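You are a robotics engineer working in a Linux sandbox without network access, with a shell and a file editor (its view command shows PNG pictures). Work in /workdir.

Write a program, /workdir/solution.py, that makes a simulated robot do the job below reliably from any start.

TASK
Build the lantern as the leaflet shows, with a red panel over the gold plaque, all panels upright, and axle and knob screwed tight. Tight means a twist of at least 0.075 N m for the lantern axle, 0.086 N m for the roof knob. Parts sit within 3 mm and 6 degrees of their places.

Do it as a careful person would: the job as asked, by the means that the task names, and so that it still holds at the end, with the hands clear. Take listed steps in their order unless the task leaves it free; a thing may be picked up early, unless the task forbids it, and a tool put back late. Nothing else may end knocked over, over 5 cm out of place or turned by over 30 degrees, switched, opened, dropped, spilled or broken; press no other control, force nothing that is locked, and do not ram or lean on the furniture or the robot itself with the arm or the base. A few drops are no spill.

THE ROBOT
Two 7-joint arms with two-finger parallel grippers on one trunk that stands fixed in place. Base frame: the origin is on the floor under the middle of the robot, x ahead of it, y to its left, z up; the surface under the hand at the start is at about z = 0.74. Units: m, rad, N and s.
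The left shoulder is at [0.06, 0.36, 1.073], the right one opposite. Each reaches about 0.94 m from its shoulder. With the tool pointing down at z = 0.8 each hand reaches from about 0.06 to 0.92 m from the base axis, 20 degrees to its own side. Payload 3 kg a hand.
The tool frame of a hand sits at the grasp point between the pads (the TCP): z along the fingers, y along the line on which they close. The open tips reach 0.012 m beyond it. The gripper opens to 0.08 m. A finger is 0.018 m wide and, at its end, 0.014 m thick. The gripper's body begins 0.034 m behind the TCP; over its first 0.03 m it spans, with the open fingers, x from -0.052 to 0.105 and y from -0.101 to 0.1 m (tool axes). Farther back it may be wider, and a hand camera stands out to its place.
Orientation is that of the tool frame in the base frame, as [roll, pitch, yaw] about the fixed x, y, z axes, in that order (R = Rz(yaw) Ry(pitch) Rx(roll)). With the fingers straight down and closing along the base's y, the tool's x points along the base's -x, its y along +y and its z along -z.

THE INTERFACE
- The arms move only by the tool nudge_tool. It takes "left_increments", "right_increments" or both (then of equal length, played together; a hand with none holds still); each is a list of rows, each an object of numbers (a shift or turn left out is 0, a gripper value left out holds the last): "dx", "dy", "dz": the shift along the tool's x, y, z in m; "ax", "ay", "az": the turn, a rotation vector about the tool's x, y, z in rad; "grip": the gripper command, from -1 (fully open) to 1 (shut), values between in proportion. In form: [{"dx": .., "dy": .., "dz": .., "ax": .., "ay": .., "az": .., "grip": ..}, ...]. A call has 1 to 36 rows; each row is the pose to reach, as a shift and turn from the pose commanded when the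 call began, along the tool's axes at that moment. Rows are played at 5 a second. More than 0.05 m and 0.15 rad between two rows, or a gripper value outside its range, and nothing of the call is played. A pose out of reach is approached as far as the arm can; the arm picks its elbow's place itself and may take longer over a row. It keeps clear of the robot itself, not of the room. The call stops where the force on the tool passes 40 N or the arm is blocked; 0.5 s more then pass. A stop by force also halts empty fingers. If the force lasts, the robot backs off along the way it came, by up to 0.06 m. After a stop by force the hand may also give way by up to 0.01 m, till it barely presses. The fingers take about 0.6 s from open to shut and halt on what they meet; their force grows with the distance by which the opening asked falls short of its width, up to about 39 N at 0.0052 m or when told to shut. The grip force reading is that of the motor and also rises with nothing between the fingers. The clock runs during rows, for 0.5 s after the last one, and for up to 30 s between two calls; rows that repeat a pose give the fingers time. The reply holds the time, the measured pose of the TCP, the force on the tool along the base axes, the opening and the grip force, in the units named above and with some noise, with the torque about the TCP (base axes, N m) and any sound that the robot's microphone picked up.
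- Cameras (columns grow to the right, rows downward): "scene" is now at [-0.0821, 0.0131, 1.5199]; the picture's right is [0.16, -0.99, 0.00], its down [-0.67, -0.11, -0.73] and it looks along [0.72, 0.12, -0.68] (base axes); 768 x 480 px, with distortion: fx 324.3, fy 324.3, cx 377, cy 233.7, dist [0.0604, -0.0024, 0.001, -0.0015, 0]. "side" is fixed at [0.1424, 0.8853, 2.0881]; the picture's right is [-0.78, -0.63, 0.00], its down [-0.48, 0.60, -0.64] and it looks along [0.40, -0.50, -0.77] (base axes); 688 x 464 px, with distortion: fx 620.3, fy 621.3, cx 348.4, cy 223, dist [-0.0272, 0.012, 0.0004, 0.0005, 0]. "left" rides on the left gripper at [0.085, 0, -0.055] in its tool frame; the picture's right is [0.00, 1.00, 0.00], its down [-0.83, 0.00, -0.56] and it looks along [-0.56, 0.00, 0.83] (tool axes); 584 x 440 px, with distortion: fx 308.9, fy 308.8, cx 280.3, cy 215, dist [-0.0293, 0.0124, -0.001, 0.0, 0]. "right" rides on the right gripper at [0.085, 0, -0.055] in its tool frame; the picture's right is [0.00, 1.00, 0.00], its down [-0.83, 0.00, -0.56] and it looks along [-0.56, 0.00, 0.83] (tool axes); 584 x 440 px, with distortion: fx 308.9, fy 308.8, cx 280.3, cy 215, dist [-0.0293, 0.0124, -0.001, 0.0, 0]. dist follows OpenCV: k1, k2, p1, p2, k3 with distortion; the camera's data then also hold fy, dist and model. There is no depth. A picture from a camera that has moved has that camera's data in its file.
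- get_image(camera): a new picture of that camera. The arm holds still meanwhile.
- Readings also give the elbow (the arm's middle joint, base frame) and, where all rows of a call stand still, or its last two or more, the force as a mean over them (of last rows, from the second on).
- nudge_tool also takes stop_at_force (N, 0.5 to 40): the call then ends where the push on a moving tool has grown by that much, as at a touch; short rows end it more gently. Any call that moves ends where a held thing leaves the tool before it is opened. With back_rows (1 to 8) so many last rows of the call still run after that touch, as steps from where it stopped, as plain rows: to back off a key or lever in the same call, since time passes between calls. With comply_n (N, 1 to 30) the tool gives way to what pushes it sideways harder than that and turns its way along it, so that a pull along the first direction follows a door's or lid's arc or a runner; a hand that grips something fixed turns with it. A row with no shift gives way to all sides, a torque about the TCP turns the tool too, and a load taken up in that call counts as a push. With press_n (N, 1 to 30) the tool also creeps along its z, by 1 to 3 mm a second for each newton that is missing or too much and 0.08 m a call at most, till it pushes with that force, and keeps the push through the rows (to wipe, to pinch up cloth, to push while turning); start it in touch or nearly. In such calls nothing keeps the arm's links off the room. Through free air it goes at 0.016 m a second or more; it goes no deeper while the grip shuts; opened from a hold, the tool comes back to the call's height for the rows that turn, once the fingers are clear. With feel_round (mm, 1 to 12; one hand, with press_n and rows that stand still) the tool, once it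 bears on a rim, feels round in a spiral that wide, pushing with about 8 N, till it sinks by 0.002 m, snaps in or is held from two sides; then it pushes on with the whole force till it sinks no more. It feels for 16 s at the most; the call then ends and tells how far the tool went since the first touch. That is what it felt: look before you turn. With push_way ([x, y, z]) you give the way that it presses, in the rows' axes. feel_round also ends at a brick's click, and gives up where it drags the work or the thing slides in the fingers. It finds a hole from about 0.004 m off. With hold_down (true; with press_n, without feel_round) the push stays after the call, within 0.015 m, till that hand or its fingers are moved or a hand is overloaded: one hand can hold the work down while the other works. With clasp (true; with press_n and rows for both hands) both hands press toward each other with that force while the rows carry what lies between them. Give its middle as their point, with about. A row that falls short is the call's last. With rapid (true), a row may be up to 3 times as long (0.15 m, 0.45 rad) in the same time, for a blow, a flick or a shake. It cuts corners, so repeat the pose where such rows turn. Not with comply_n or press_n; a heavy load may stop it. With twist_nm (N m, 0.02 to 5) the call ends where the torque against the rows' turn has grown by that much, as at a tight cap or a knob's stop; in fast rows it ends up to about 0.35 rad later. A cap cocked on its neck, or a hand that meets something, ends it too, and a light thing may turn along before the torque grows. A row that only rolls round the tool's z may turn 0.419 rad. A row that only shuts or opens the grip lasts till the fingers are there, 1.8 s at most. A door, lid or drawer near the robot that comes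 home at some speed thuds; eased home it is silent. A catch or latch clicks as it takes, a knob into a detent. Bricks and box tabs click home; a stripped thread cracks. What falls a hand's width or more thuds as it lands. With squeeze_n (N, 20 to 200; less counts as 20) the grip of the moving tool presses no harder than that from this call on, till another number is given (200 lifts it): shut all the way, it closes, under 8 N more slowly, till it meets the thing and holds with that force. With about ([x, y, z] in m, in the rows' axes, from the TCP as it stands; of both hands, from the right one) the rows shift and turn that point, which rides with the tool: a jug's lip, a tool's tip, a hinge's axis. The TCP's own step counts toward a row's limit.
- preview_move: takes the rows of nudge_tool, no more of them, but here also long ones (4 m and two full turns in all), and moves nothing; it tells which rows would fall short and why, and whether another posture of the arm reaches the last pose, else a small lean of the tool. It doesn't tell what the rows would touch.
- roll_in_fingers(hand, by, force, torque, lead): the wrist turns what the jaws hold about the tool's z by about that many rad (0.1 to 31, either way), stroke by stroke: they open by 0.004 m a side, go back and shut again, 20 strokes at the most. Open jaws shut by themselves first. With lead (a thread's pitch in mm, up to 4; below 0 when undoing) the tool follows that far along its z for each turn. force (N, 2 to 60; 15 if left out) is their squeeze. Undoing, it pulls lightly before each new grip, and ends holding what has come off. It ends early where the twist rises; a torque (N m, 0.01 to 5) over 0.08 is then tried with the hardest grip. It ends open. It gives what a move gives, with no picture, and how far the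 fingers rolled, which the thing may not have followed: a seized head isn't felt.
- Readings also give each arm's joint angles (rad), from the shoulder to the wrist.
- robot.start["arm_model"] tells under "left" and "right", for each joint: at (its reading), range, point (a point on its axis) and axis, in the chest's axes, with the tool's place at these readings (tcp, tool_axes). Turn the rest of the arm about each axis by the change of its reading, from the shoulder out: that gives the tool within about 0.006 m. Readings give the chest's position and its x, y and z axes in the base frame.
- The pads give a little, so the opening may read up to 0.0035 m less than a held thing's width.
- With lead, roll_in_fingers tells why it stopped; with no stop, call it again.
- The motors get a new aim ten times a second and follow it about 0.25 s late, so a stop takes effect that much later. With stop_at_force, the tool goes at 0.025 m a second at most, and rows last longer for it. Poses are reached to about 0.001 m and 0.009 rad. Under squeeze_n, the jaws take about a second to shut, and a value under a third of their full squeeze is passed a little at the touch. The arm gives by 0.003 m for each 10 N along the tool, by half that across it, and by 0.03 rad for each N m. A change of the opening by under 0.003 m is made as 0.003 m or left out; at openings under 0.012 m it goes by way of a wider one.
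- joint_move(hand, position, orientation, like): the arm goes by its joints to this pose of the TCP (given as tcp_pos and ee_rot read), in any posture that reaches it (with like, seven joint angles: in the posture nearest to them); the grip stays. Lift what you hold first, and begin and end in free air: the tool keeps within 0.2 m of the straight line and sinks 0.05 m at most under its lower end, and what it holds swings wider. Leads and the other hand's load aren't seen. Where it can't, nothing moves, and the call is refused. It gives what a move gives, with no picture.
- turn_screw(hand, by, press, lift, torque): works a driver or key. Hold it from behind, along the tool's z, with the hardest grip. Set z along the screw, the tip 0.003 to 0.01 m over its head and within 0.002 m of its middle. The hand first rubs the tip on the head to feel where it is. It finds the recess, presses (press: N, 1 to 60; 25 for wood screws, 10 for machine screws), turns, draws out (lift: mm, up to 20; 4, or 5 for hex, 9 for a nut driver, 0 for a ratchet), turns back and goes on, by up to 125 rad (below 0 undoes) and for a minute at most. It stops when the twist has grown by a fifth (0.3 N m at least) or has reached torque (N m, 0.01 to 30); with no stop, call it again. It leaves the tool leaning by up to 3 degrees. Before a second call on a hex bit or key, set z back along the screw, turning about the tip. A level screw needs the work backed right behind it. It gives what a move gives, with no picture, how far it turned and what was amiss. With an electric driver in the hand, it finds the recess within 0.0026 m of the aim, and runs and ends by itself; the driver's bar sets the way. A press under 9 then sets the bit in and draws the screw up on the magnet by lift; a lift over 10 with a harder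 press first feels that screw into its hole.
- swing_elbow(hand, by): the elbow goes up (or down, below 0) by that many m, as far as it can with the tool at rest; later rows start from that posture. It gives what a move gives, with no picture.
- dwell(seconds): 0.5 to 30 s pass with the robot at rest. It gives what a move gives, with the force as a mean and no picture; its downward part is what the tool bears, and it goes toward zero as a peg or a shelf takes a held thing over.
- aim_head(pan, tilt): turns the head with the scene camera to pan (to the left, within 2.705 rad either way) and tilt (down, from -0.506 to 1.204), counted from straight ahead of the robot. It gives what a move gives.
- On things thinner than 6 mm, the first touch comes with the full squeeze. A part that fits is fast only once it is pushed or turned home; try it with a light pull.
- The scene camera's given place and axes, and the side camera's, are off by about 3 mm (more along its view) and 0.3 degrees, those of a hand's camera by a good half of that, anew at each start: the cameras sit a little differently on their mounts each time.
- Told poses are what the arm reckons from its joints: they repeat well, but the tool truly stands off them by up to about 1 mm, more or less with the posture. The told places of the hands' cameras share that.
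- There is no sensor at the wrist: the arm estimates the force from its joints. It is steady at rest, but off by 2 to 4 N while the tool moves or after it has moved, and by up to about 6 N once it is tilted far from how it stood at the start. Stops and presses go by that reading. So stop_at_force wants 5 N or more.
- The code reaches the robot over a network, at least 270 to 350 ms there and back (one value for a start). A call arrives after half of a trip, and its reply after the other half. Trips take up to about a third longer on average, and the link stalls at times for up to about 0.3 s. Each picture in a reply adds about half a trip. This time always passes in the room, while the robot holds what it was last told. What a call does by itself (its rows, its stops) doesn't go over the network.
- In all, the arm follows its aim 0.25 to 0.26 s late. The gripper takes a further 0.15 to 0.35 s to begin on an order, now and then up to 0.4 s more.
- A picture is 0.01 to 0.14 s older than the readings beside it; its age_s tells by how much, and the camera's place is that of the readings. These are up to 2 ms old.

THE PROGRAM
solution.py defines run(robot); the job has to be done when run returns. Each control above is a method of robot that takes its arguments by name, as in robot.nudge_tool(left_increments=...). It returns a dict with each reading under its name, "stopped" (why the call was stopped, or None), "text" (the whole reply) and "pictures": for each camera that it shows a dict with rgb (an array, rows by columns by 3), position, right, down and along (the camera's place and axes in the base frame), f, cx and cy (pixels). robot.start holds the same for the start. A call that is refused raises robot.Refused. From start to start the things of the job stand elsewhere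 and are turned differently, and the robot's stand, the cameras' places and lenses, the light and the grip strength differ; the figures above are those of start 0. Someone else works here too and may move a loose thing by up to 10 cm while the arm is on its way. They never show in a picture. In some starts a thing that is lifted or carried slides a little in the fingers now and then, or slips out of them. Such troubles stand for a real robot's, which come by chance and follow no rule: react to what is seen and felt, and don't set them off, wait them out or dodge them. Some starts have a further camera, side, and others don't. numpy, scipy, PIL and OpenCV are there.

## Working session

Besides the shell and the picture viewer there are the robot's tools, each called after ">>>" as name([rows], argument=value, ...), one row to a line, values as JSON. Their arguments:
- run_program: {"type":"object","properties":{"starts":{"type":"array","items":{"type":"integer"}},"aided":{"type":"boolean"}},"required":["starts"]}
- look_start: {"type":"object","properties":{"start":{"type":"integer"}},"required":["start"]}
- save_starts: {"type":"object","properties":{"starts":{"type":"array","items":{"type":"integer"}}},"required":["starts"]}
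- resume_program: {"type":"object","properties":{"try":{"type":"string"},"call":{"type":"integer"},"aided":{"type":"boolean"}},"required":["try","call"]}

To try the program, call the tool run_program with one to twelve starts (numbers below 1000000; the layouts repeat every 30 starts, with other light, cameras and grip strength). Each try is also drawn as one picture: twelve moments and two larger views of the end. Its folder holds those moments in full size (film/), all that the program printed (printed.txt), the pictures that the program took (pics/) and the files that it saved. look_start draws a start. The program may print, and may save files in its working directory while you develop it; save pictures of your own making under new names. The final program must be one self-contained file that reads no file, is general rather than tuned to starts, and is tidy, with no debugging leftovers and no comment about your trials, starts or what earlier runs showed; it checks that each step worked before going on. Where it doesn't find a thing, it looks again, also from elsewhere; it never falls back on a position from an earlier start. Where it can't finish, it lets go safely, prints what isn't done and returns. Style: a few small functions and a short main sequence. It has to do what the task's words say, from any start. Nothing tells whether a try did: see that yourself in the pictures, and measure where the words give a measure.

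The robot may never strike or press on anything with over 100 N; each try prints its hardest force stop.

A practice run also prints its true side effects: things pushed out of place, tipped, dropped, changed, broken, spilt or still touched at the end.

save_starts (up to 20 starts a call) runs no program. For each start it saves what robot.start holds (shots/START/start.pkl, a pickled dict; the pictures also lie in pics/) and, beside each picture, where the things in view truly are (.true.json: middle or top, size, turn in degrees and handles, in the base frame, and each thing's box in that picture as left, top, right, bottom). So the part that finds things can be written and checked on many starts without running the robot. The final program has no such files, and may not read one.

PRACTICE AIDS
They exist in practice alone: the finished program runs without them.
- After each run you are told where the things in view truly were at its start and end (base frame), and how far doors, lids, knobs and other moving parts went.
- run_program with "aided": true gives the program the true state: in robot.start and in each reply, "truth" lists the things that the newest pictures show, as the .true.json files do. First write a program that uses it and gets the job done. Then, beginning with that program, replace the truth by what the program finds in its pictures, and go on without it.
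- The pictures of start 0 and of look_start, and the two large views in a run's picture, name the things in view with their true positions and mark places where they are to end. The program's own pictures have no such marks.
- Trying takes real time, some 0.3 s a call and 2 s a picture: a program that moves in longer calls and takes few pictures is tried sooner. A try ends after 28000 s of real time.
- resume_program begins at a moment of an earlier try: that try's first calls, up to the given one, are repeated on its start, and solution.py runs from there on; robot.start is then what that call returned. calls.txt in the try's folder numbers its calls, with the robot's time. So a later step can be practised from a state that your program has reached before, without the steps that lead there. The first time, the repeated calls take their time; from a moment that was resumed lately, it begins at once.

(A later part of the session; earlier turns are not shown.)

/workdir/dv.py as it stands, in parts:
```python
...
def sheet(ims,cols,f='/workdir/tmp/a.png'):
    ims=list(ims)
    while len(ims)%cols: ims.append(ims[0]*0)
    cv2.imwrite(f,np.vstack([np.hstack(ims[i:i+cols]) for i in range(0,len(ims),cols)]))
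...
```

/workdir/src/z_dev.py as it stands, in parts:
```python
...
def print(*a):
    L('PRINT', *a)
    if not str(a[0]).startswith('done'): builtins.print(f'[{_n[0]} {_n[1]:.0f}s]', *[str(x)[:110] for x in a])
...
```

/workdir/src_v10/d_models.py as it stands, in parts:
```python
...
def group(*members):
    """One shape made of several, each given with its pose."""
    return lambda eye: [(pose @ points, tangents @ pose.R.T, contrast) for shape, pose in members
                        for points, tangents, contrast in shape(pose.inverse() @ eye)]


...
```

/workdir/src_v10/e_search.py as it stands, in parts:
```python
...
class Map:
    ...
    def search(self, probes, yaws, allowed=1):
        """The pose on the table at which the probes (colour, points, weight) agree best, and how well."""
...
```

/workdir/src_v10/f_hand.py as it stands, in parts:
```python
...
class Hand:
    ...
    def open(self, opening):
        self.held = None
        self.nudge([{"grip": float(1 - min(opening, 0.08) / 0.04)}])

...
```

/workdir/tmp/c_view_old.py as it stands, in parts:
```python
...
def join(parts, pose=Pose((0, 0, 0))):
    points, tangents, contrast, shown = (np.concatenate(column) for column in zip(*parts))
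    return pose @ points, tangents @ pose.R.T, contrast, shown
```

```bash
cd /workdir && grep -n "PRINT" runs/033_start189/log.txt | head -50; W=230 ./l 033_start189 330 400 . | head -150
```

```text
23:[5 4s] PRINT done: finding the parts
88:[40 108s] PRINT trouble: the knob has slipped out of the fingers
221:[76 208s] PRINT done: bringing the base within reach
288:[113 407s] PRINT done: axle
314:[119 419s] PRINT done: finding the plaque
344:[134 457s] PRINT done: lamp
372:[147 488s] PRINT done: drum
402:[162 521s] PRINT done: post in socket 1
431:[176 548s] PRINT done: post in socket 2
458:[188 570s] PRINT done: post in socket 3
492:[207 613s] PRINT done: post in socket 4
520:[220 642s] PRINT done: post in socket 5
561:[243 696s] PRINT done: post in socket 6
596:[263 743s] PRINT done: red panel on side 1
628:[280 779s] PRINT done: red panel on side 3
658:[295 814s] PRINT done: red panel on side 5
691:[313 856s] PRINT done: yellow panel on side 2
734:[338 908s] PRINT done: yellow panel on side 4
752:[346 927s] PRINT trouble: the lantern isn't seen where it was
798:[368 980s] PRINT done: yellow panel on side 6
841:[391 1040s] PRINT trouble: the roof isn't seen in its place
971:[438 1169s] PRINT trouble: the roof isn't seen in its place
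1101:[485 1289s] PRINT trouble: the roof isn't seen in its place
1231:[532 1414s] PRINT trouble: the roof isn't seen in its place
1339:[567 1511s] PRINT trouble: the roof has slipped out of the fingers
1372:[587 1547s] PRINT trouble: can't find the base
1404:[606 1594s] PRINT trouble: can't find the base
1436:[625 1640s] PRINT trouble: can't find the base
1437:[625 1640s] PRINT Stopped: no success in 8 tries. Not done: roof, knob
[330 892s] nudge r 1 [.5309 -.1442 1.0043] F [-.1 -.9 1.2] o .005 26.3 q [1.1 0 -.7 2.3 0 .9 .9]
[331 894s] nudge r 25 {sf: 8} [.5318 -.1435 .9906] F [-.5 -.6 2.0] o .005 26.2 q [1.1 0 -.7 2.3 0 .9 .9] TOUCH7
[332 900s] nudge r 21 {sf: 8} [.5308 -.1432 .9212] F [-.7 .3 5.0] o .005 26.1 q [1.1 .2 -.6 2.3 .1 .7 .8]
[333 901s] nudge r 1 [.5304 -.1436 .9203] F [-.6 -.4 1.6] o .021 .1 q [1.1 .2 -.6 2.3 .2 .7 .8]
[334 902s] nudge r 2 [.531 -.1441 .9905] F [.5 -.5 -1.0] o .021 .1 q [1.1 0 -.6 2.3 0 .8 .9]
[335 904s] nudge r 5 [.5303 -.144 .974] F [.0 -.7 -.1] o .0499 .1 q [1.1 .1 -.6 2.3 0 .8 .9]
[337 908s] nudge r 14 [.5307 -.1451 .9746] F [-.6 .0 -.4] o .0499 .0 q [1 0 -.6 2.3 0 .8 -.7]
[338 908s] fit height_over_seat panel_top [.5305 -.1446 .7663] d [-.1 -.1 3.3] [0 0 -5] share .68
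[338 908s] fit height_over_seat panel_top [.5304 -.1447 .767] d [-.2 -.3 -4] [0 0 -11] share .57
[338 908s] fit height_over_seat panel_top [.5303 -.1449 .7754] d [-.3 -.5 -3.6] [0 0 -22] share .50
[338 908s] fit height_over_seat panel_top [.5302 -.1452 .79] d [-.4 -.7 2] [0 0 -8] share .33
[338 908s] fit height_over_seat panel_top [.5292 -.147 .7991] d [-1.4 -2.6 2.1] [1 -1 -5] share .36
[338 908s] PRINT done: yellow panel on side 4
[338 908s] plan yellow panel 3 right [0 0 .113] .005 twists 1.74 1.15 stretch .607 .560 cost .4 2.4 lean .00 [.6395 -.0772 .8095] .0s
[338 908s] > take yellow panel 3 right
[339 912s] nudge r 12 [.7523 -.4211 .917] F [.0 -.3 1.4] o .023 .0 q [.4 .7 -.6 1.6 .5 1 -2]
[340 912s] fit st panel [.7497 -.4234 .7479] d [-2.5 -1.4 -.1] [-1 14 -43] share .52
[340 912s] fit st panel [.7497 -.4235 .7479] d [-2.6 -1.5 -.1] [-1 15 -42] share .52
[341 916s] nudge r 2 {sf: 10} [.7506 -.4254 .8608] F [-.4 .2 -.3] o .023 .1 q [.4 .8 -.6 1.6 .5 .9 -2]
[342 916s] fit st panel [.7494 -.4229 .7478] d [-.3 .5 -.1] [0 0 0] share .60
[342 916s] fit st panel [.7494 -.4228 .7478] d [-.4 .6 -.1] [0 0 0] share .60
[343 918s] nudge r 1 [.7508 -.4226 .8606] F [-.2 -.4 .5] o .023 .0 q [.4 .8 -.6 1.6 .5 .9 -2]
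[344 919s] nudge r 1 {squeeze_n: 200} [.7503 -.423 .8604] F [.1 .0 .8] o .005 25.8 q [.4 .8 -.6 1.6 .5 .9 -2]
[345 927s] nudge r 34 [.6391 -.0782 1.0242] F [-.3 .0 .9] o .005 25.6 q [1 .4 -.6 1.7 .3 1.1 -1.3]
[346 927s] fit see_held panel [.6393 -.0772 .9109] d [.3 -.5 -.5] [-1 -2 18] share .64
[346 927s] fit see_held panel [.6393 -.0771 .9103] d [.3 -.3 -1] [-4 -2 19] share .63
[346 927s] fit see_lantern <lambda> [.5675 -.0813 .74] d [1.9 -1.9 0] [0 0 -50] share .14
[346 927s] PRINT trouble: the lantern isnt seen where it was
[346 927s] > recover
[347 929s] nudge l 1 [.4205 .4994 1.1208] F [3.0 1.2 -2.0] o .0546 .0 q [0 -.6 -.3 2.5 -.2 1.2 -.2]
[348 930s] nudge l 2 [.4201 .4997 1.1709] F [1.7 .5 -2.3] o .0546 .0 q [0 -.6 -.3 2.3 -.2 1.4 -.2]
[349 932s] nudge l 5 [.4204 .4997 1.1202] F [2.0 .1 -.3] o .0546 .1 q [0 -.6 -.3 2.5 -.2 1.2 -.2]
[350 935s] dwell r 0 {seconds: 2} [.6394 -.0782 1.024] F [.1 -.1 .8] o .005 26.1 q [1 .4 -.6 1.7 .3 1.1 -1.3]
[350 935s] > survey
[351 942s] nudge r 29 [.6594 -.1998 1.1196] F [-.1 .5 -1.4] o .005 26.1 q [.8 .6 -.9 1.2 .4 1.8 0]
[352 946s] nudge l 11 [.6597 .2797 1.1211] F [2.0 1.5 -1.6] o .0795 .1 q [.2 .4 -.1 1.3 .1 1.7 .1]
[355 946s] search [] [.572 -.086 .74] yaw .64 score .64
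[355 946s] fit st <lambda> [.5748 -.0884 .7401] d [2.8 -2.4 .1] [0 1 16] share .30
[355 946s] fit st <lambda> [.5715 -.0883 .7397] d [5.8 -8.9 -.3] [1 0 63] share .27
[355 946s] search [roof] [.828 .266 .74] yaw .52 score .91
[355 946s] fit st roof [.8309 .2683 .74] d [2.9 2.3 0] [0 0 35] share .78
[355 946s] fit st roof [.8309 .2683 .74] d [-.1 0 0] [0 0 -1] share .77
[355 946s] search [block] [.548 .19 .74] yaw .09 score .86
[355 946s] fit st block [.5465 .1879 .7392] d [-1.5 -2.1 -.8] [1 0 -27] share .84
[355 946s] fit st block [.5465 .1879 .7392] d [.2 .4 -.8] [1 0 3] share .84
[355 946s] search [comb] [.696 -.366 .74] yaw 1.66 score .85
[355 946s] fit st comb [.6961 -.3707 .7401] d [.1 -4.7 .1] [0 0 -57] share .84
[355 946s] fit st comb [.6961 -.371 .7401] d [0 .1 .1] [0 0 -47] share .83
[355 946s] search [leaflet] [.928 -.262 .74] yaw .09 score .80
[356 955s] nudge l 11 [.4206 .501 1.1203] F [1.8 .4 -2.2] o .0795 .1 q [0 -.6 -.3 2.5 -.2 1.2 -.2]
[357 962s] nudge r 29 [.6491 -.0779 1.0222] F [1.5 .5 .2] o .005 26.3 q [1 .4 -.6 1.7 .3 1.1 -1.4]
[358 962s] fit see_held panel [.6492 -.0764 .9093] d [-.8 .3 .1] [2 4 -18] share .44
[358 962s] fit see_held panel [.6496 -.0768 .9109] d [-.3 -.1 1.7] [11 5 -31] share .52
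[358 962s] fit see_lantern <lambda> [.5773 -.0896 .74] d [2.5 -1.2 0] [0 0 8] share .21
[359 964s] nudge r 1 [.6499 -.0803 1.0065] F [.1 -.4 .2] o .005 25.7 q [1 .4 -.6 1.7 .3 1.1 -1.4]
[360 965s] nudge r 1 [.6499 -.0792 1.0065] F [.4 -.5 -.1] o .005 26.5 q [1 .4 -.6 1.7 .3 1.1 -1.4]
[361 966s] nudge r 1 [.651 -.0785 1.0055] F [.6 -1.4 .4] o .005 25.6 q [1 .4 -.6 1.7 .3 1.1 -1.4]
[362 972s] nudge r 24 {sf: 8} [.6508 -.0784 .9222] F [.4 -.1 .1] o .005 26.0 q [.9 .6 -.5 1.8 .3 .9 -1.5]
[363 973s] nudge r 1 [.6509 -.0784 .9222] F [.7 -.1 .1] o .021 .0 q [.9 .6 -.5 1.8 .3 .9 -1.5]
[364 974s] nudge r 2 [.6505 -.0785 .9923] F [1.0 -.6 -.5] o .021 .1 q [.9 .5 -.6 1.7 .3 1 -1.4]
[365 976s] nudge r 5 [.6509 -.0802 .9744] F [.1 -.8 .8] o .0499 .1 q [1 .5 -.6 1.8 .3 1 -1.5]
[367 980s] nudge r 14 [.6492 -.0794 .9741] F [-.5 -.8 -.4] o .0499 .0 q [1.2 .6 -.8 1.7 .5 1.1 0]
[368 980s] fit height_over_seat panel_top [.6539 -.0787 .7642] d [3.4 .5 1.2] [0 2 0] share .42
[368 980s] fit height_over_seat panel_top [.6477 -.0796 .7746] d [-2.8 -.4 3.6] [0 -1 -4] share .45
[368 980s] fit height_over_seat panel_top [.6477 -.0796 .7787] d [-2.8 -.4 -.3] [0 -1 -2] share .48
[368 980s] fit height_over_seat panel_top [.6478 -.0796 .7863] d [-2.7 -.4 -1.7] [0 -1 3] share .45
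[368 980s] fit height_over_seat panel_top [.6478 -.0796 .7971] d [-2.7 -.4 .1] [0 -1 16] share .33
[368 980s] PRINT done: yellow panel on side 6
[368 980s] plan roof left [0 0 .049] .029 twists .15 -.19 stretch .693 .601 cost .8 1.6 lean .00 [.5773 -.0896 .8795] .1s
[369 986s] nudge r 17 [.4213 -.5016 1.1199] F [1.4 -.3 .2] o .0499 .1 q [.7 -.9 -.9 2.4 -.7 1.4 .2]
[370 990s] nudge l 17 [.5768 -.0901 .9874] F [1.5 1.1 -.7] o .0496 .0 q [.6 .5 .2 1.6 -.1 1.1 -.1]
[371 990s] fit see_lantern <lambda> [.5766 -.0914 .7399] d [-.7 -1.9 -.1] [0 0 -23] share .26
[371 990s] > take roof left
[372 996s] nudge l 17 [.8316 .2693 .8413] F [2.1 .2 -1.0] o .0466 .0 q [.2 1 -.1 1 .1 1.1 .1]
[373 996s] fit st roof [.8308 .2682 .7401] d [-.1 -.2 .1] [0 -1 -2] share .86
[373 996s] fit st roof [.8308 .2682 .7401] d [-.1 -.2 .1] [0 -1 -2] share .85
[374 1000s] nudge l 2 {sf: 10} [.8308 .2686 .7895] F [2.1 -.1 -1.6] o .0466 .1 q [.2 1.1 -.1 1 .1 1 .1]
[375 1000s] fit st roof [.8303 .2682 .7403] d [-.5 0 .1] [0 -2 0] share .83
[375 1000s] fit st roof [.8303 .2682 .7403] d [-.5 0 .1] [0 -2 0] share .83
[376 1002s] nudge l 1 {squeeze_n: 200} [.8304 .2687 .789] F [2.5 .3 -.9] o .029 25.7 q [.2 1.1 -.1 1 .1 1 .1]
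[377 1010s] nudge l 35 [.6638 -.0702 1.0309] F [3.2 1.5 -4.1] o .029 26.5 q [.6 .7 .1 1.2 -.1 1.3 -.1]
[378 1012s] nudge l 7 [.5762 -.0918 1.0138] F [1.8 .2 -2.7] o .029 26.0 q [.6 .5 .1 1.6 -.1 1.1 -.2]
[379 1012s] fit see_held roof [.5754 -.0922 .965] d [.1 -.4 .4] [-2 1 -6] share .68
[379 1012s] fit see_held roof [.5754 -.0922 .965] d [.1 -.4 .4] [-2 1 -6] share .68
[380 1014s] nudge l 1 [.5782 -.0911 1.002] F [.8 .3 -3.9] o .029 25.5 q [.6 .5 .1 1.6 -.1 1.1 -.2]
[381 1015s] nudge l 1 [.5769 -.0923 1.0022] F [2.2 .9 -3.3] o .029 26.2 q [.6 .5 .1 1.6 -.1 1.1 -.2]
[382 1018s] nudge l 22 {sf: 8} [.5773 -.0925 .9892] F [2.2 1.2 -.4] o .029 26.2 q [.6 .5 .1 1.6 -.1 1.1 -.2] TOUCH7
[383 1019s] nudge l 18 {sf: 8} [.5768 -.0921 .9887] F [1.4 .2 -4.0] o .0278 25.8 q [.6 .5 .1 1.6 -.1 1.1 -.2] TOUCH3
[384 1029s] nudge l 1 {press_n: 10 feel_round: 4} [.5742 -.0878 .9382] F [2.2 1.0 -.7] o .0277 25.8 q [.6 .5 .1 1.7 -.1 .9 -.1] stopped in row 1 (left hand): it sank and bears again or is held from two sides; the commanded pose is
[385 1030s] nudge l 1 [.5742 -.0878 .9382] F [2.0 .9 -.6] o .0446 .1 q [.6 .5 .1 1.7 -.1 .9 -.1]
[386 1032s] nudge l 2 [.5739 -.0874 1.0082] F [1.6 .2 -2.9] o .0446 .0 q [.6 .5 .1 1.6 -.1 1.1 -.1]
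[387 1032s] fit height_over_seat roof [.5764 -.0914 .8853] d [-.2 .1 5.8] [-7 -18 -103] share .62
[387 1032s] fit height_over_seat roof [.574 -.0884 .8895] d [-2.6 3.1 2] [-1 -2 -118] share .75
[387 1032s] fit height_over_seat roof [.574 -.0884 .8895] d [-2.6 3.1 -6] [-1 -1 -118] share .76
[387 1032s] fit height_over_seat roof [.5763 -.0917 .9023] d [-.2 -.2 -2.2] [-4 -10 -2] share .08
[387 1032s] fit height_over_seat roof [.5765 -.0916 .9113] d [-.1 0 -2.2] [-1 1 10] share .06
[388 1035s] nudge l 5 [.5749 -.0886 .9747] F [3.0 .5 -1.0] o .0498 .0 q [.6 .5 .1 1.6 -.1 1 -.1]
[390 1040s] nudge l 14 [.575 -.0875 .9744] F [1.0 .7 -.3] o .0498 .1 q [.4 .5 .4 1.6 -.2 1 -1.6]
[391 1040s] fit height_over_seat roof [.5738 -.0883 .89] d [-2.8 3.3 10.5] [-2 -1 -118] share .62
[391 1040s] fit height_over_seat roof [.5736 -.0877 .8904] d [-3 3.8 2.9] [2 1 -116] share .58
[391 1040s] fit height_over_seat roof [.5736 -.0879 .8904] d [-3 3.6 -5.1] [2 0 -116] share .60
[391 1040s] fit height_over_seat roof [.5745 -.0903 .898] d [-2.1 1.3 -6.5] [12 6 -21] share .08
[391 1040s] fit height_over_seat roof [.575 -.0925 .9168] d [-1.6 -1 3.3] [1 0 15] share .06
[391 1040s] PRINT trouble: the roof isnt seen in its place
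[391 1040s] > recover
[392 1043s] nudge l 1 [.5749 -.0874 .974] F [1.1 .1 .0] o .0646 .1 q [.4 .5 .4 1.6 -.2 1 -1.6]
[393 1044s] nudge l 2 [.5747 -.0875 1.0238] F [1.8 .1 -2.5] o .0646 .0 q [.4 .5 .4 1.6 -.2 1.1 -1.6]
[394 1050s] nudge l 25 [.4204 .5003 1.1208] F [1.5 .5 -1.4] o .0646 .0 q [-.3 -.5 0 2.5 0 1.2 -.4]
[395 1051s] nudge r 1 [.4212 -.5011 1.1201] F [.2 -.3 -.2] o .065 .1 q [.7 -.9 -.9 2.4 -.6 1.4 .2]
[396 1052s] nudge r 2 [.4209 -.5004 1.17] F [.6 -.3 -.4] o .065 .1 q [.8 -.9 -.8 2.3 -.6 1.5 .2]
[397 1054s] nudge r 5 [.4196 -.5006 1.1201] F [.2 -.9 .6] o .065 .0 q [.7 -.9 -.9 2.4 -.6 1.4 .2]
[397 1054s] > survey
[398 1058s] nudge l 11 [.6599 .2789 1.1189] F [2.1 .7 -1.1] o .0797 .1 q [-.1 .4 .2 1.3 0 1.7 .2]
[399 1062s] nudge r 11 [.6616 -.2004 1.1196] F [-.6 -.5 -.4] o .08 .0 q [.9 .7 -1 1.2 .5 1.9 0]
```

```bash
cd /workdir && cat > cs.py <<'EOF'
# cases from the logs
from hs import *
RUNS=[f.split('/')[1] for f in sorted(glob.glob('runs/02[89]*/log.txt')+glob.glob('runs/03[1-9]*/log.txt')+glob.glob('runs/04*/log.txt'))]
def lines(run):
    out=[]
    for l in open(f'runs/{run}/log.txt'):
        m=re.match(r'\[(\d+) \d+s\] (.*)',l)
        if m: out.append((int(m.group(1)),m.group(2)))
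    return out
def nums(s): return np.array([float(x) for x in re.findall(r'-?\d+\.?\d*(?:e-?\d+)?',s)])
def fitline(l):
    m=re.match(r'\s*fit (\S+) (\S+) \[([^\]]*)\] d \[([^\]]*)\] \[([^\]]*)\] share (\S+)',l)
    return m and dict(fn=m.group(1),shape=m.group(2),p=nums(m.group(3)),d=nums(m.group(4))/1e3,r=nums(m.group(5))/1e3,share=float(m.group(6)))
def takes(kind):
    """(run, name, [above call, between call], [held calls], opening)"""
    for run in RUNS:
        L=lines(run); cur=None
        for c,l in L:
            if l.startswith('> take') or l.startswith('> recover') or 'PRINT done' in l:
                if cur and len(cur['see'])>0: yield cur
                cur=None
                if l.startswith('> take') and kind in l: cur=dict(run=run,name=' '.join(l.split()[2:-1]),hand=l.split()[-1],call=c,see=[],held=[],lant=[])
            f=fitline(l)
            if cur and f:
                key={'fit_standing':'see','<genexpr>':'see','see_held':'held','see_lantern':'lant'}.get(f['fn'])
                if key and c not in [x[0] for x in cur[key]]: cur[key].append((c,f))
        if cur and cur['see']: yield cur
EOF
python - <<'EOF'
from cs import *
T=list(takes('panel')); print(len(T))
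for t in T: print(t['run'],t['name'],[(c,f['share'],(f['d']*1e3).round(1).tolist()[:2]) for c,f in t['see']],[(c,f['share']) for c,f in t['held']])
EOF
```

```text
62
028_start76 red panel 1 [(196, 0.74, [4.3, 0.6]), (198, 0.57, [-0.7, 0.8])] [(202, 0.53)]
028_start76 red panel 2 [(213, 0.73, [4.3, 0.6]), (215, 0.6, [-1.1, 0.8])] [(219, 0.47)]
028_start76 red panel 3 [(229, 0.69, [3.6, 0.5]), (231, 0.6, [-0.5, 0.7])] [(234, 0.54)]
028_start76 yellow panel 1 [(244, 0.58, [1.3, 1.8]), (246, 0.52, [0.7, 1.3])] [(250, 0.54)]
028_start76 yellow panel 2 [(262, 0.64, [1.1, 1.8]), (264, 0.54, [0.4, 1.1])] [(267, 0.55)]
028_start76 yellow panel 3 [(278, 0.43, [4.4, 1.5]), (280, 0.48, [0.2, -0.6])] [(284, 0.62)]
028_start79 red panel 1 [(369, 0.59, [-0.4, 2.8]), (371, 0.52, [0.1, -0.3])] [(374, 0.51)]
028_start79 red panel 2 [(384, 0.68, [0.1, 2.6]), (386, 0.51, [-0.0, 0.0])] [(391, 0.51)]
028_start79 red panel 3 [(401, 0.77, [1.8, 2.5]), (403, 0.67, [-0.2, 0.3])] [(406, 0.56)]
028_start79 yellow panel 1 [(418, 0.6, [0.5, 2.5]), (420, 0.63, [-0.7, -0.2])] [(423, 0.71)]
028_start79 yellow panel 2 [(433, 0.62, [1.6, 2.8]), (435, 0.58, [2.6, 0.6])] [(439, 0.51)]
028_start79 yellow panel 3 [(451, 0.21, [4.8, 3.4])] []
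028_start90 red panel 1 [(238, 0.43, [0.8, 1.2]), (240, 0.44, [-0.2, 0.7])] [(243, 0.57)]
028_start90 red panel 2 [(255, 0.69, [1.3, 1.3]), (257, 0.59, [-0.8, 1.1])] [(260, 0.57)]
028_start90 red panel 3 [(270, 0.6, [1.0, 1.1]), (272, 0.6, [-0.5, 1.1])] [(276, 0.57)]
028_start90 yellow panel 1 [(288, 0.44, [-1.1, 1.8]), (290, 0.39, [1.3, 0.3])] [(294, 0.45)]
028_start90 yellow panel 2 [(304, 0.54, [-1.5, 1.3]), (306, 0.46, [0.6, 0.5])] [(309, 0.59)]
028_start90 yellow panel 3 [(320, 0.32, [-1.0, 1.2]), (322, 0.47, [3.0, -0.2])] [(327, 0.48)]
029_start106 red panel 1 [(191, 0.74, [1.4, 0.4]), (193, 0.56, [0.2, 0.5])] [(196, 0.67), (198, 0.61)]
029_start106 red panel 2 [(208, 0.82, [2.6, -0.5]), (210, 0.82, [-0.1, 0.9])] [(213, 0.74)]
029_start106 red panel 3 [(225, 0.77, [2.3, -0.6]), (227, 0.8, [0.2, 0.4])] [(231, 0.69)]
029_start106 yellow panel 1 [(243, 0.55, [0.6, 0.6]), (245, 0.59, [-0.0, 1.2])] [(248, 0.68)]
029_start106 yellow panel 2 [(260, 0.65, [-0.1, 1.0]), (262, 0.56, [-0.3, 0.7])] [(266, 0.74)]
029_start106 yellow panel 3 [(278, 0.41, [2.0, -0.2]), (280, 0.49, [-1.5, 1.5])] [(284, 0.64)]
029_start109 red panel 1 [(220, 0.61, [1.1, 0.3]), (222, 0.53, [-0.3, 0.2])] [(225, 0.56)]
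029_start109 red panel 2 [(236, 0.67, [1.9, -0.1]), (238, 0.57, [-0.8, 0.7])] [(241, 0.56)]
029_start109 red panel 3 [(251, 0.79, [1.8, 0.3]), (253, 0.7, [-0.5, 0.5])] [(256, 0.73)]
029_start109 yellow panel 1 [(268, 0.68, [0.5, -0.2]), (270, 0.72, [-0.1, -0.7])] [(273, 0.77)]
029_start109 yellow panel 2 [(285, 0.65, [1.1, -2.5]), (287, 0.64, [-1.6, 2.1])] [(291, 0.61)]
029_start109 yellow panel 3 [(303, 0.69, [-1.7, -1.3]), (305, 0.67, [2.8, 0.1])] [(310, 0.66)]
029_start120 red panel 1 [(191, 0.52, [4.7, 5.5]), (193, 0.4, [-2.3, 0.4])] [(198, 0.59)]
029_start120 red panel 2 [(210, 0.76, [3.5, 5.6]), (212, 0.55, [-0.5, -0.0])] [(215, 0.46)]
029_start120 red panel 3 [(227, 0.72, [3.4, 5.8]), (229, 0.61, [-0.2, 0.4])] [(232, 0.59), (234, 0.61), (236, 0.61)]
029_start120 yellow panel 1 [(252, 0.44, [0.3, 1.4]), (254, 0.38, [-1.0, 0.1])] [(258, 0.4)]
032_start139 red panel 1 [(327, 0.57, [0.5, 2.1]), (329, 0.6, [0.1, 0.1])] []
032_start139 red panel 3 [(399, 0.74, [1.0, 1.4]), (401, 0.74, [-0.3, -0.3])] []
032_start150 red panel 1 [(306, 0.49, [1.3, 3.3]), (308, 0.53, [-2.5, 0.6])] []
032_start150 red panel 1 [(351, 0.65, [-0.1, 0.4]), (353, 0.45, [-0.9, -0.6])] [(357, 0.5), (359, 0.4), (364, 0.36)]
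032_start162 red panel 1 [(575, 0.67, [1.2, 1.0]), (577, 0.75, [-0.4, -0.5])] [(580, 0.55)]
032_start162 red panel 2 [(592, 0.66, [1.8, 0.6]), (594, 0.69, [0.3, -0.1])] [(598, 0.56)]
032_start162 red panel 3 [(608, 0.81, [1.6, 1.5]), (610, 0.57, [0.0, -0.1])] [(613, 0.52)]
032_start162 yellow panel 1 [(625, 0.52, [-1.1, 1.4]), (627, 0.68, [2.2, 1.0])] [(633, 0.57)]
032_start162 yellow panel 2 [(644, 0.68, [-1.5, 5.2]), (646, 0.61, [0.4, -3.6])] [(651, 0.54)]
032_start162 yellow panel 3 [(664, 0.69, [-1.5, -0.6]), (666, 0.67, [0.6, -0.0])] [(669, 0.72)]
033_start183 red panel 1 [(191, 0.46, [3.5, 0.9]), (193, 0.5, [-0.6, 0.3])] [(196, 0.52)]
033_start183 red panel 2 [(207, 0.71, [3.1, 1.1]), (209, 0.59, [-0.5, 0.2])] [(212, 0.41)]
033_start183 red panel 3 [(222, 0.78, [5.6, 1.0]), (224, 0.58, [-1.2, 0.1])] [(228, 0.64)]
033_start183 yellow panel 1 [(239, 0.24, [-9.8, -0.8])] []
033_start183 yellow panel 2 [(276, 0.53, [0.3, 1.0]), (278, 0.58, [-0.4, 0.6])] [(281, 0.52)]
033_start185 red panel 1 [(353, 0.32, [1.5, 0.3])] []
033_start189 red panel 1 [(246, 0.64, [2.4, 2.2]), (248, 0.48, [-2.3, 0.0])] [(253, 0.74)]
033_start189 red panel 2 [(265, 0.71, [2.8, 1.9]), (267, 0.73, [-0.2, 0.3])] [(270, 0.59)]
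033_start189 red panel 3 [(282, 0.74, [2.0, 1.7]), (284, 0.68, [-0.2, 0.3])] [(287, 0.65)]
033_start189 yellow panel 1 [(298, 0.57, [0.3, 2.6]), (300, 0.65, [-1.6, -0.6])] [(305, 0.76)]
033_start189 yellow panel 2 [(316, 0.6, [-2.2, 8.6]), (318, 0.52, [-1.9, 0.2])] [(322, 0.56), (329, 0.35)]
033_start189 yellow panel 3 [(340, 0.52, [-2.5, -1.4]), (342, 0.6, [-0.3, 0.5])] [(346, 0.64)]
033_start194 red panel 1 [(254, 0.69, [1.8, 2.2]), (256, 0.62, [-0.5, 0.3])] [(259, 0.61)]
033_start194 red panel 2 [(269, 0.64, [1.7, 1.8]), (271, 0.62, [0.1, 1.1])] [(275, 0.61)]
033_start194 red panel 3 [(287, 0.7, [2.8, 1.6]), (289, 0.58, [0.8, 0.4])] [(293, 0.7)]
033_start194 yellow panel 1 [(305, 0.58, [-1.6, 4.0]), (307, 0.66, [2.0, 0.6])] [(311, 0.78)]
033_start194 yellow panel 2 [(321, 0.68, [0.8, 3.6]), (323, 0.72, [0.0, -0.6])] [(326, 0.64)]
033_start194 yellow panel 3 [(339, 0.68, [-0.4, 1.2]), (341, 0.69, [0.4, -0.3])] [(345, 0.76)]
```

```bash
cd /workdir && cat > t40.py <<'EOF'
from cs import *
T=[t for t in takes('panel')]
pick=[t for t in T if (t['run'][-3:],t['name']) in (('189','yellow panel 2'),('189','red panel 1'),('183','yellow panel 1'),('185','red panel 1'),('t90','yellow panel 1'),('162','yellow panel 2'))]
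ims=[]
for t in pick:
    cs=[x[0] for x in t['see'][:2]]+[x[0] for x in t['held'][:1]]
    for k in range(3):
        if k<len(cs):
            v=VC(t['run'],cs[k]); im=(255*(v.rgb[::-1,::-1,::-1]/255.)**.8).astype(np.uint8)[:,304-65:304+65]
            im=cv2.resize(im,None,fx=1.3,fy=1.3,interpolation=cv2.INTER_CUBIC); cv2.putText(im,f"{t['run'][9:]} c{cs[k]}",(3,15),0,.5,(0,0,255),2)
        else: im=ims[0]*0
        ims.append(im)
sheet(ims,9)
EOF
python t40.py
```

```text
(no output)
```

View /workdir/tmp/a.png

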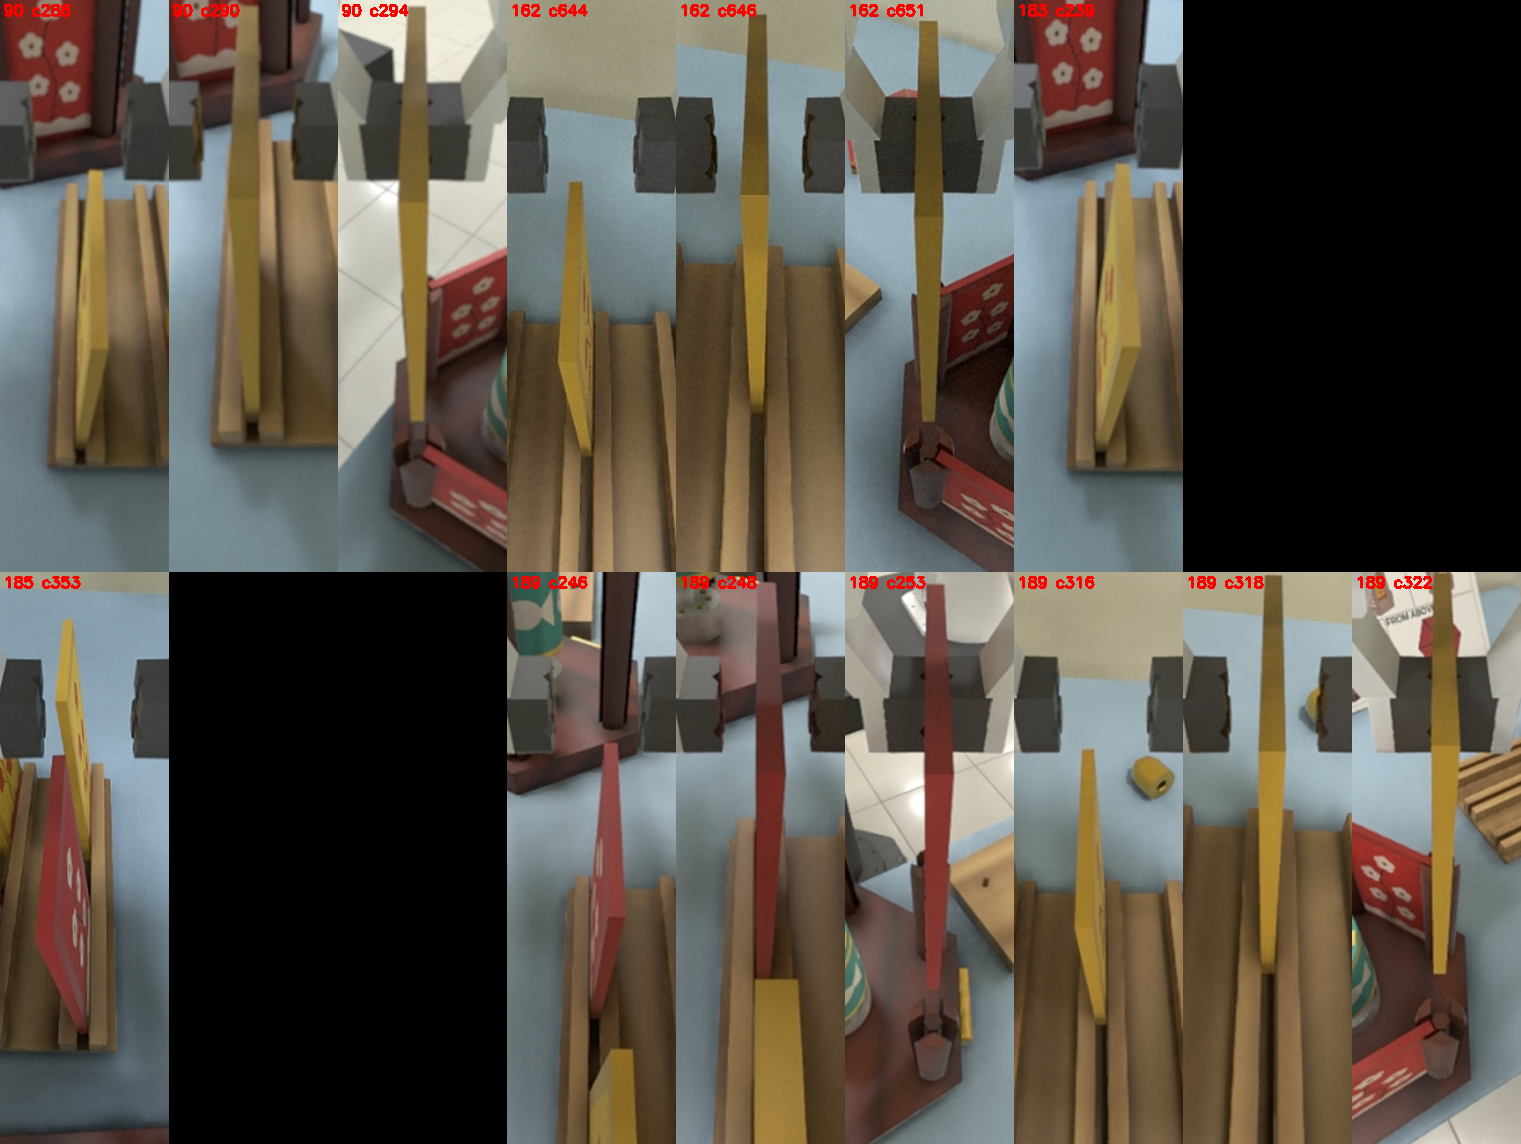

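```bash
cd /workdir && python - <<'EOF'
from cs import *
import collections
for kind in ('panel','post','roof','lamp','drum','knob','axle'):
  print('==',kind); n=0
  for run in RUNS:
    L=lines(run); cur=None; rows=[]
    for c,l in L+[(0,'PRINT done')]:
        if l.startswith('> take') or 'PRINT' in l:
            if rows:
                n+=1
                if any('T' in r or 'feel' in r for r in rows): print(run[9:],cur,*rows)
            rows=[]
            if l.startswith('> take'): cur=l[7:] if kind in l else None
        if cur and (("'stop_at_force': 8" in l) or 'feel_round' in l):
            p=nums(re.search(r'\} \[([^\]]*)\]',l).group(1)); F=nums(re.search(r'F \[([^\]]*)\]',l).group(1))
            rows.append(f"c{c}:{'feel' if 'feel' in l else ''}{p[2]:.4f}"+('T' if 'changed by' in l else '')+f'({F[2]:.0f})')
  print(n,'in all')
EOF
```

```text
== panel
120 red panel 3 right c241:1.0010T(0) c242:1.0008T(1) c243:feel0.9411(1) c244:0.9196(0)
120 yellow panel 1 right c261:0.9977T(-1) c262:0.9961T(0) c263:feel0.9335(3) c264:0.9167(5)
150 red panel 1 right c361:0.9977T(1) c362:0.9947T(1) c366:0.9239(3)
189 yellow panel 2 right c324:0.9979T(-0) c325:0.9906T(1) c326:0.9799T(-1) c327:0.9788T(0) c331:0.9906T(2) c332:0.9212(5)
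56 in all
== post
79 post 3 left c292:0.8905T(-0) c293:0.8774(2)
79 post 1 left c319:0.8906T(-0) c320:0.8772(2)
79 post 5 left c348:0.8908T(-0) c349:0.8772(2)
79 post 4 left c361:0.8910T(-0) c362:0.8906T(-2) c363:feel0.8743(8)
90 post 4 left c205:0.8869T(-1) c206:0.8771(1)
106 post 1 left c114:0.8907T(0) c115:feel0.8768(1)
106 post 2 left c128:0.8888T(1) c129:0.8886T(-0) c130:feel0.8776(0)
106 post 3 left c143:0.8914T(1) c144:feel0.8773(-0)
106 post 6 left c183:0.8890T(1) c184:0.8887T(-0) c185:feel0.8777(7)
109 post 4 left c212:0.8875T(-1) c213:0.8873T(0) c214:feel0.8770(2)
120 post 4 left c157:0.8872T(1) c158:0.8768(3)
132 post 2 left c152:0.8877T(-0) c153:0.8774(2)
132 post 4 left c180:0.8908T(0) c181:0.8907T(1) c182:feel0.8885(9) c183:0.8883T(2) c184:feel0.8859(8) c185:0.8857T(2) c186:feel0.8834(10) c187:0.8833T(2) c188:feel0.8810(8) c189:0.8809T(1) c190:feel0.8787(8)
132 post 1 left c266:0.8869T(0) c267:0.8769(5)
139 post 2 left c198:0.8912T(0) c199:0.8912T(0) c200:feel0.8770(2)
139 post 1 left c213:0.8877T(-0) c214:0.8774(2)
139 post 6 left c227:0.8878T(-1) c228:0.8773(4)
139 post 5 left c242:0.8906T(1) c243:0.8906T(2) c244:feel0.8767(2)
150 post 1 left c226:0.8911T(0) c227:0.8911T(0) c228:feel0.8772(-0)
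150 post 4 left c269:0.8905T(1) c270:0.8905T(0) c271:feel0.8764(1)
150 post 6 left c298:0.8911T(1) c299:0.8911T(2) c300:feel0.8770(1)
162 post 2 left c408:0.8909T(0) c409:0.8909T(2) c410:feel0.8882(8) c416:0.8743(6)
162 post 3 left c444:0.8902T(1) c445:0.8901T(1) c446:feel0.8876(9) c454:0.8735(3)
162 post 4 left c468:0.8906T(1) c469:0.8906T(1) c470:feel0.8878(10) c474:0.8875T(1) c475:0.8875T(1) c476:feel0.8848(7) c482:0.8846T(1) c483:0.8845T(1) c484:feel0.8818(7) c488:0.8817T(0) c489:0.8817T(0) c490:feel0.8790(9) c496:0.8790T(1) c497:0.8790T(0) c498:feel0.8763(8)
162 post 4 left c514:0.8760T(0) c515:0.8759T(1) c516:feel0.8735(10) c520:0.8734T(1) c521:0.8734T(1) c522:feel0.8710(7) c528:0.8709T(-1) c529:0.8709T(-1) c530:feel0.8568(2)
185 post 4 left c257:0.8873T(1) c258:0.8764(1)
185 post 1 left c304:0.8905T(2) c305:0.8905T(2) c306:feel0.8893(8) c311:0.8894T(1) c312:0.8893T(1) c313:feel0.8878(6) c317:0.8880T(2) c318:0.8880T(1) c319:feel0.8869(8) c325:0.8866T(1) c326:0.8865T(1) c327:feel0.8853(7) c331:0.8853T(2) c332:0.8853T(6) c333:feel0.8839(9)
189 post 3 left c158:0.8904T(-1) c159:0.8769(1)
189 post 6 left c202:0.8913T(-2) c203:0.8912T(-1) c204:feel0.8763(-1)
189 post 4 left c232:0.8909T(-0) c233:0.8909T(-0) c234:feel0.8887(5) c240:0.8747(2)
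194 post 4 left c171:0.8876T(0) c172:0.8769(3)
194 post 5 left c186:0.8906T(-0) c187:0.8906T(0) c188:feel0.8769(1)
194 post 6 left c203:0.8912T(1) c204:0.8912T(0) c205:feel0.8907(8) c209:0.8904T(1) c210:0.8904T(-0) c211:feel0.8901(7) c217:0.8901T(-1) c218:0.8900T(-1) c219:feel0.8898(7) c225:0.8895T(-1) c226:0.8895T(-1) c227:feel0.8894(6) c231:0.8892T(0) c232:0.8892T(-0) c233:feel0.8889(7)
87 in all
== roof
106 roof left c307:0.9332T(0)
109 roof left c331:0.9735T(-2) c332:0.9325(-1)
162 roof left c723:0.9929T(0) c724:0.9920T(-1) c725:feel0.9406(0) c726:0.9406T(0) c727:feel0.9360(7)
189 roof left c382:0.9892T(-0) c383:0.9887T(-4) c384:feel0.9382(-1)
189 roof right c428:0.9717T(0) c429:0.9716T(0) c430:feel0.9444(-1) c431:0.9407T(-0)
189 roof right c476:0.9452T(-0) c477:0.9452T(0) c478:feel0.9399(-0)
189 roof right c521:0.9886T(0) c522:0.9886T(1) c523:feel0.9706(1) c524:0.9706T(0) c525:feel0.9355(1)
194 roof left c366:0.9717T(0) c367:0.9717T(0) c368:feel0.9297(1)
8 in all
== lamp
15 in all
== drum
15 in all
== knob
162 knob left c746:0.9642T(-0) c747:0.9641T(-0) c748:feel0.9573(2)
4 in all
== axle
102 axle left c172:0.9439T(2) c173:0.9438T(1) c174:feel0.9428(7) c175:0.9418T(1) c176:feel0.9277(8)
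79 axle left c232:0.9438T(-1) c233:0.9330T(1)
106 axle left c48:0.9328T(0)
109 axle left c48:0.9446T(-1) c49:0.9437T(-1) c50:feel0.9336(5) c51:0.9336T(1) c52:feel0.9335(8) c53:0.9335(13) c54:feel0.9336(5) c55:0.9336(12) c56:feel0.9336(9) c57:0.9336(16) c58:feel0.9337(8)
109 axle left c74:0.9337T(1)
132 axle left c48:0.9432T(-0) c49:0.9326(2)
117 axle left c152:0.9454T(-1) c153:0.9453T(-0) c154:feel0.9452(8) c159:0.9451T(-1) c160:0.9451T(-1) c161:feel0.9445(6) c169:0.9515(-0)
117 axle left c341:0.9366T(-1) c342:0.9365T(-2) c343:feel0.9355(8) c351:0.9460T(-0) c352:0.9458T(0) c353:feel0.9343(0) c354:0.9343T(-0) c355:feel0.9345(5) c363:0.9451T(0) c364:0.9450T(-1) c365:feel0.9450(7)
91 axle left c96:0.9431T(1) c97:0.9431T(1) c98:feel0.9422(9) c104:0.9421T(1) c105:0.9421T(1) c106:feel0.9410(7) c110:0.9409T(1) c111:0.9402T(2) c112:feel0.9282(9)
162 axle left c119:0.9434T(1) c120:0.9434T(1) c121:feel0.9434(7) c126:0.9435T(1) c127:0.9435T(0) c128:feel0.9435(10) c134:0.9433T(1) c135:0.9433T(1) c136:feel0.9434(8) c141:0.9436T(0) c142:0.9436T(0) c143:feel0.9435(6) c149:0.9436T(0) c150:0.9436T(1) c151:feel0.9436(7)
162 axle left c168:0.9435T(2) c169:0.9434T(2) c170:feel0.9433(7) c176:0.9434T(0) c177:0.9434T(2) c178:feel0.9431(6) c182:0.9434T(0) c183:0.9434T(0) c184:feel0.9433(8) c189:0.9429T(2) c190:0.9429T(1) c191:feel0.9429(8) c195:0.9568T(2) c196:0.9568T(1) c197:feel0.9568(8)
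21 in all
```

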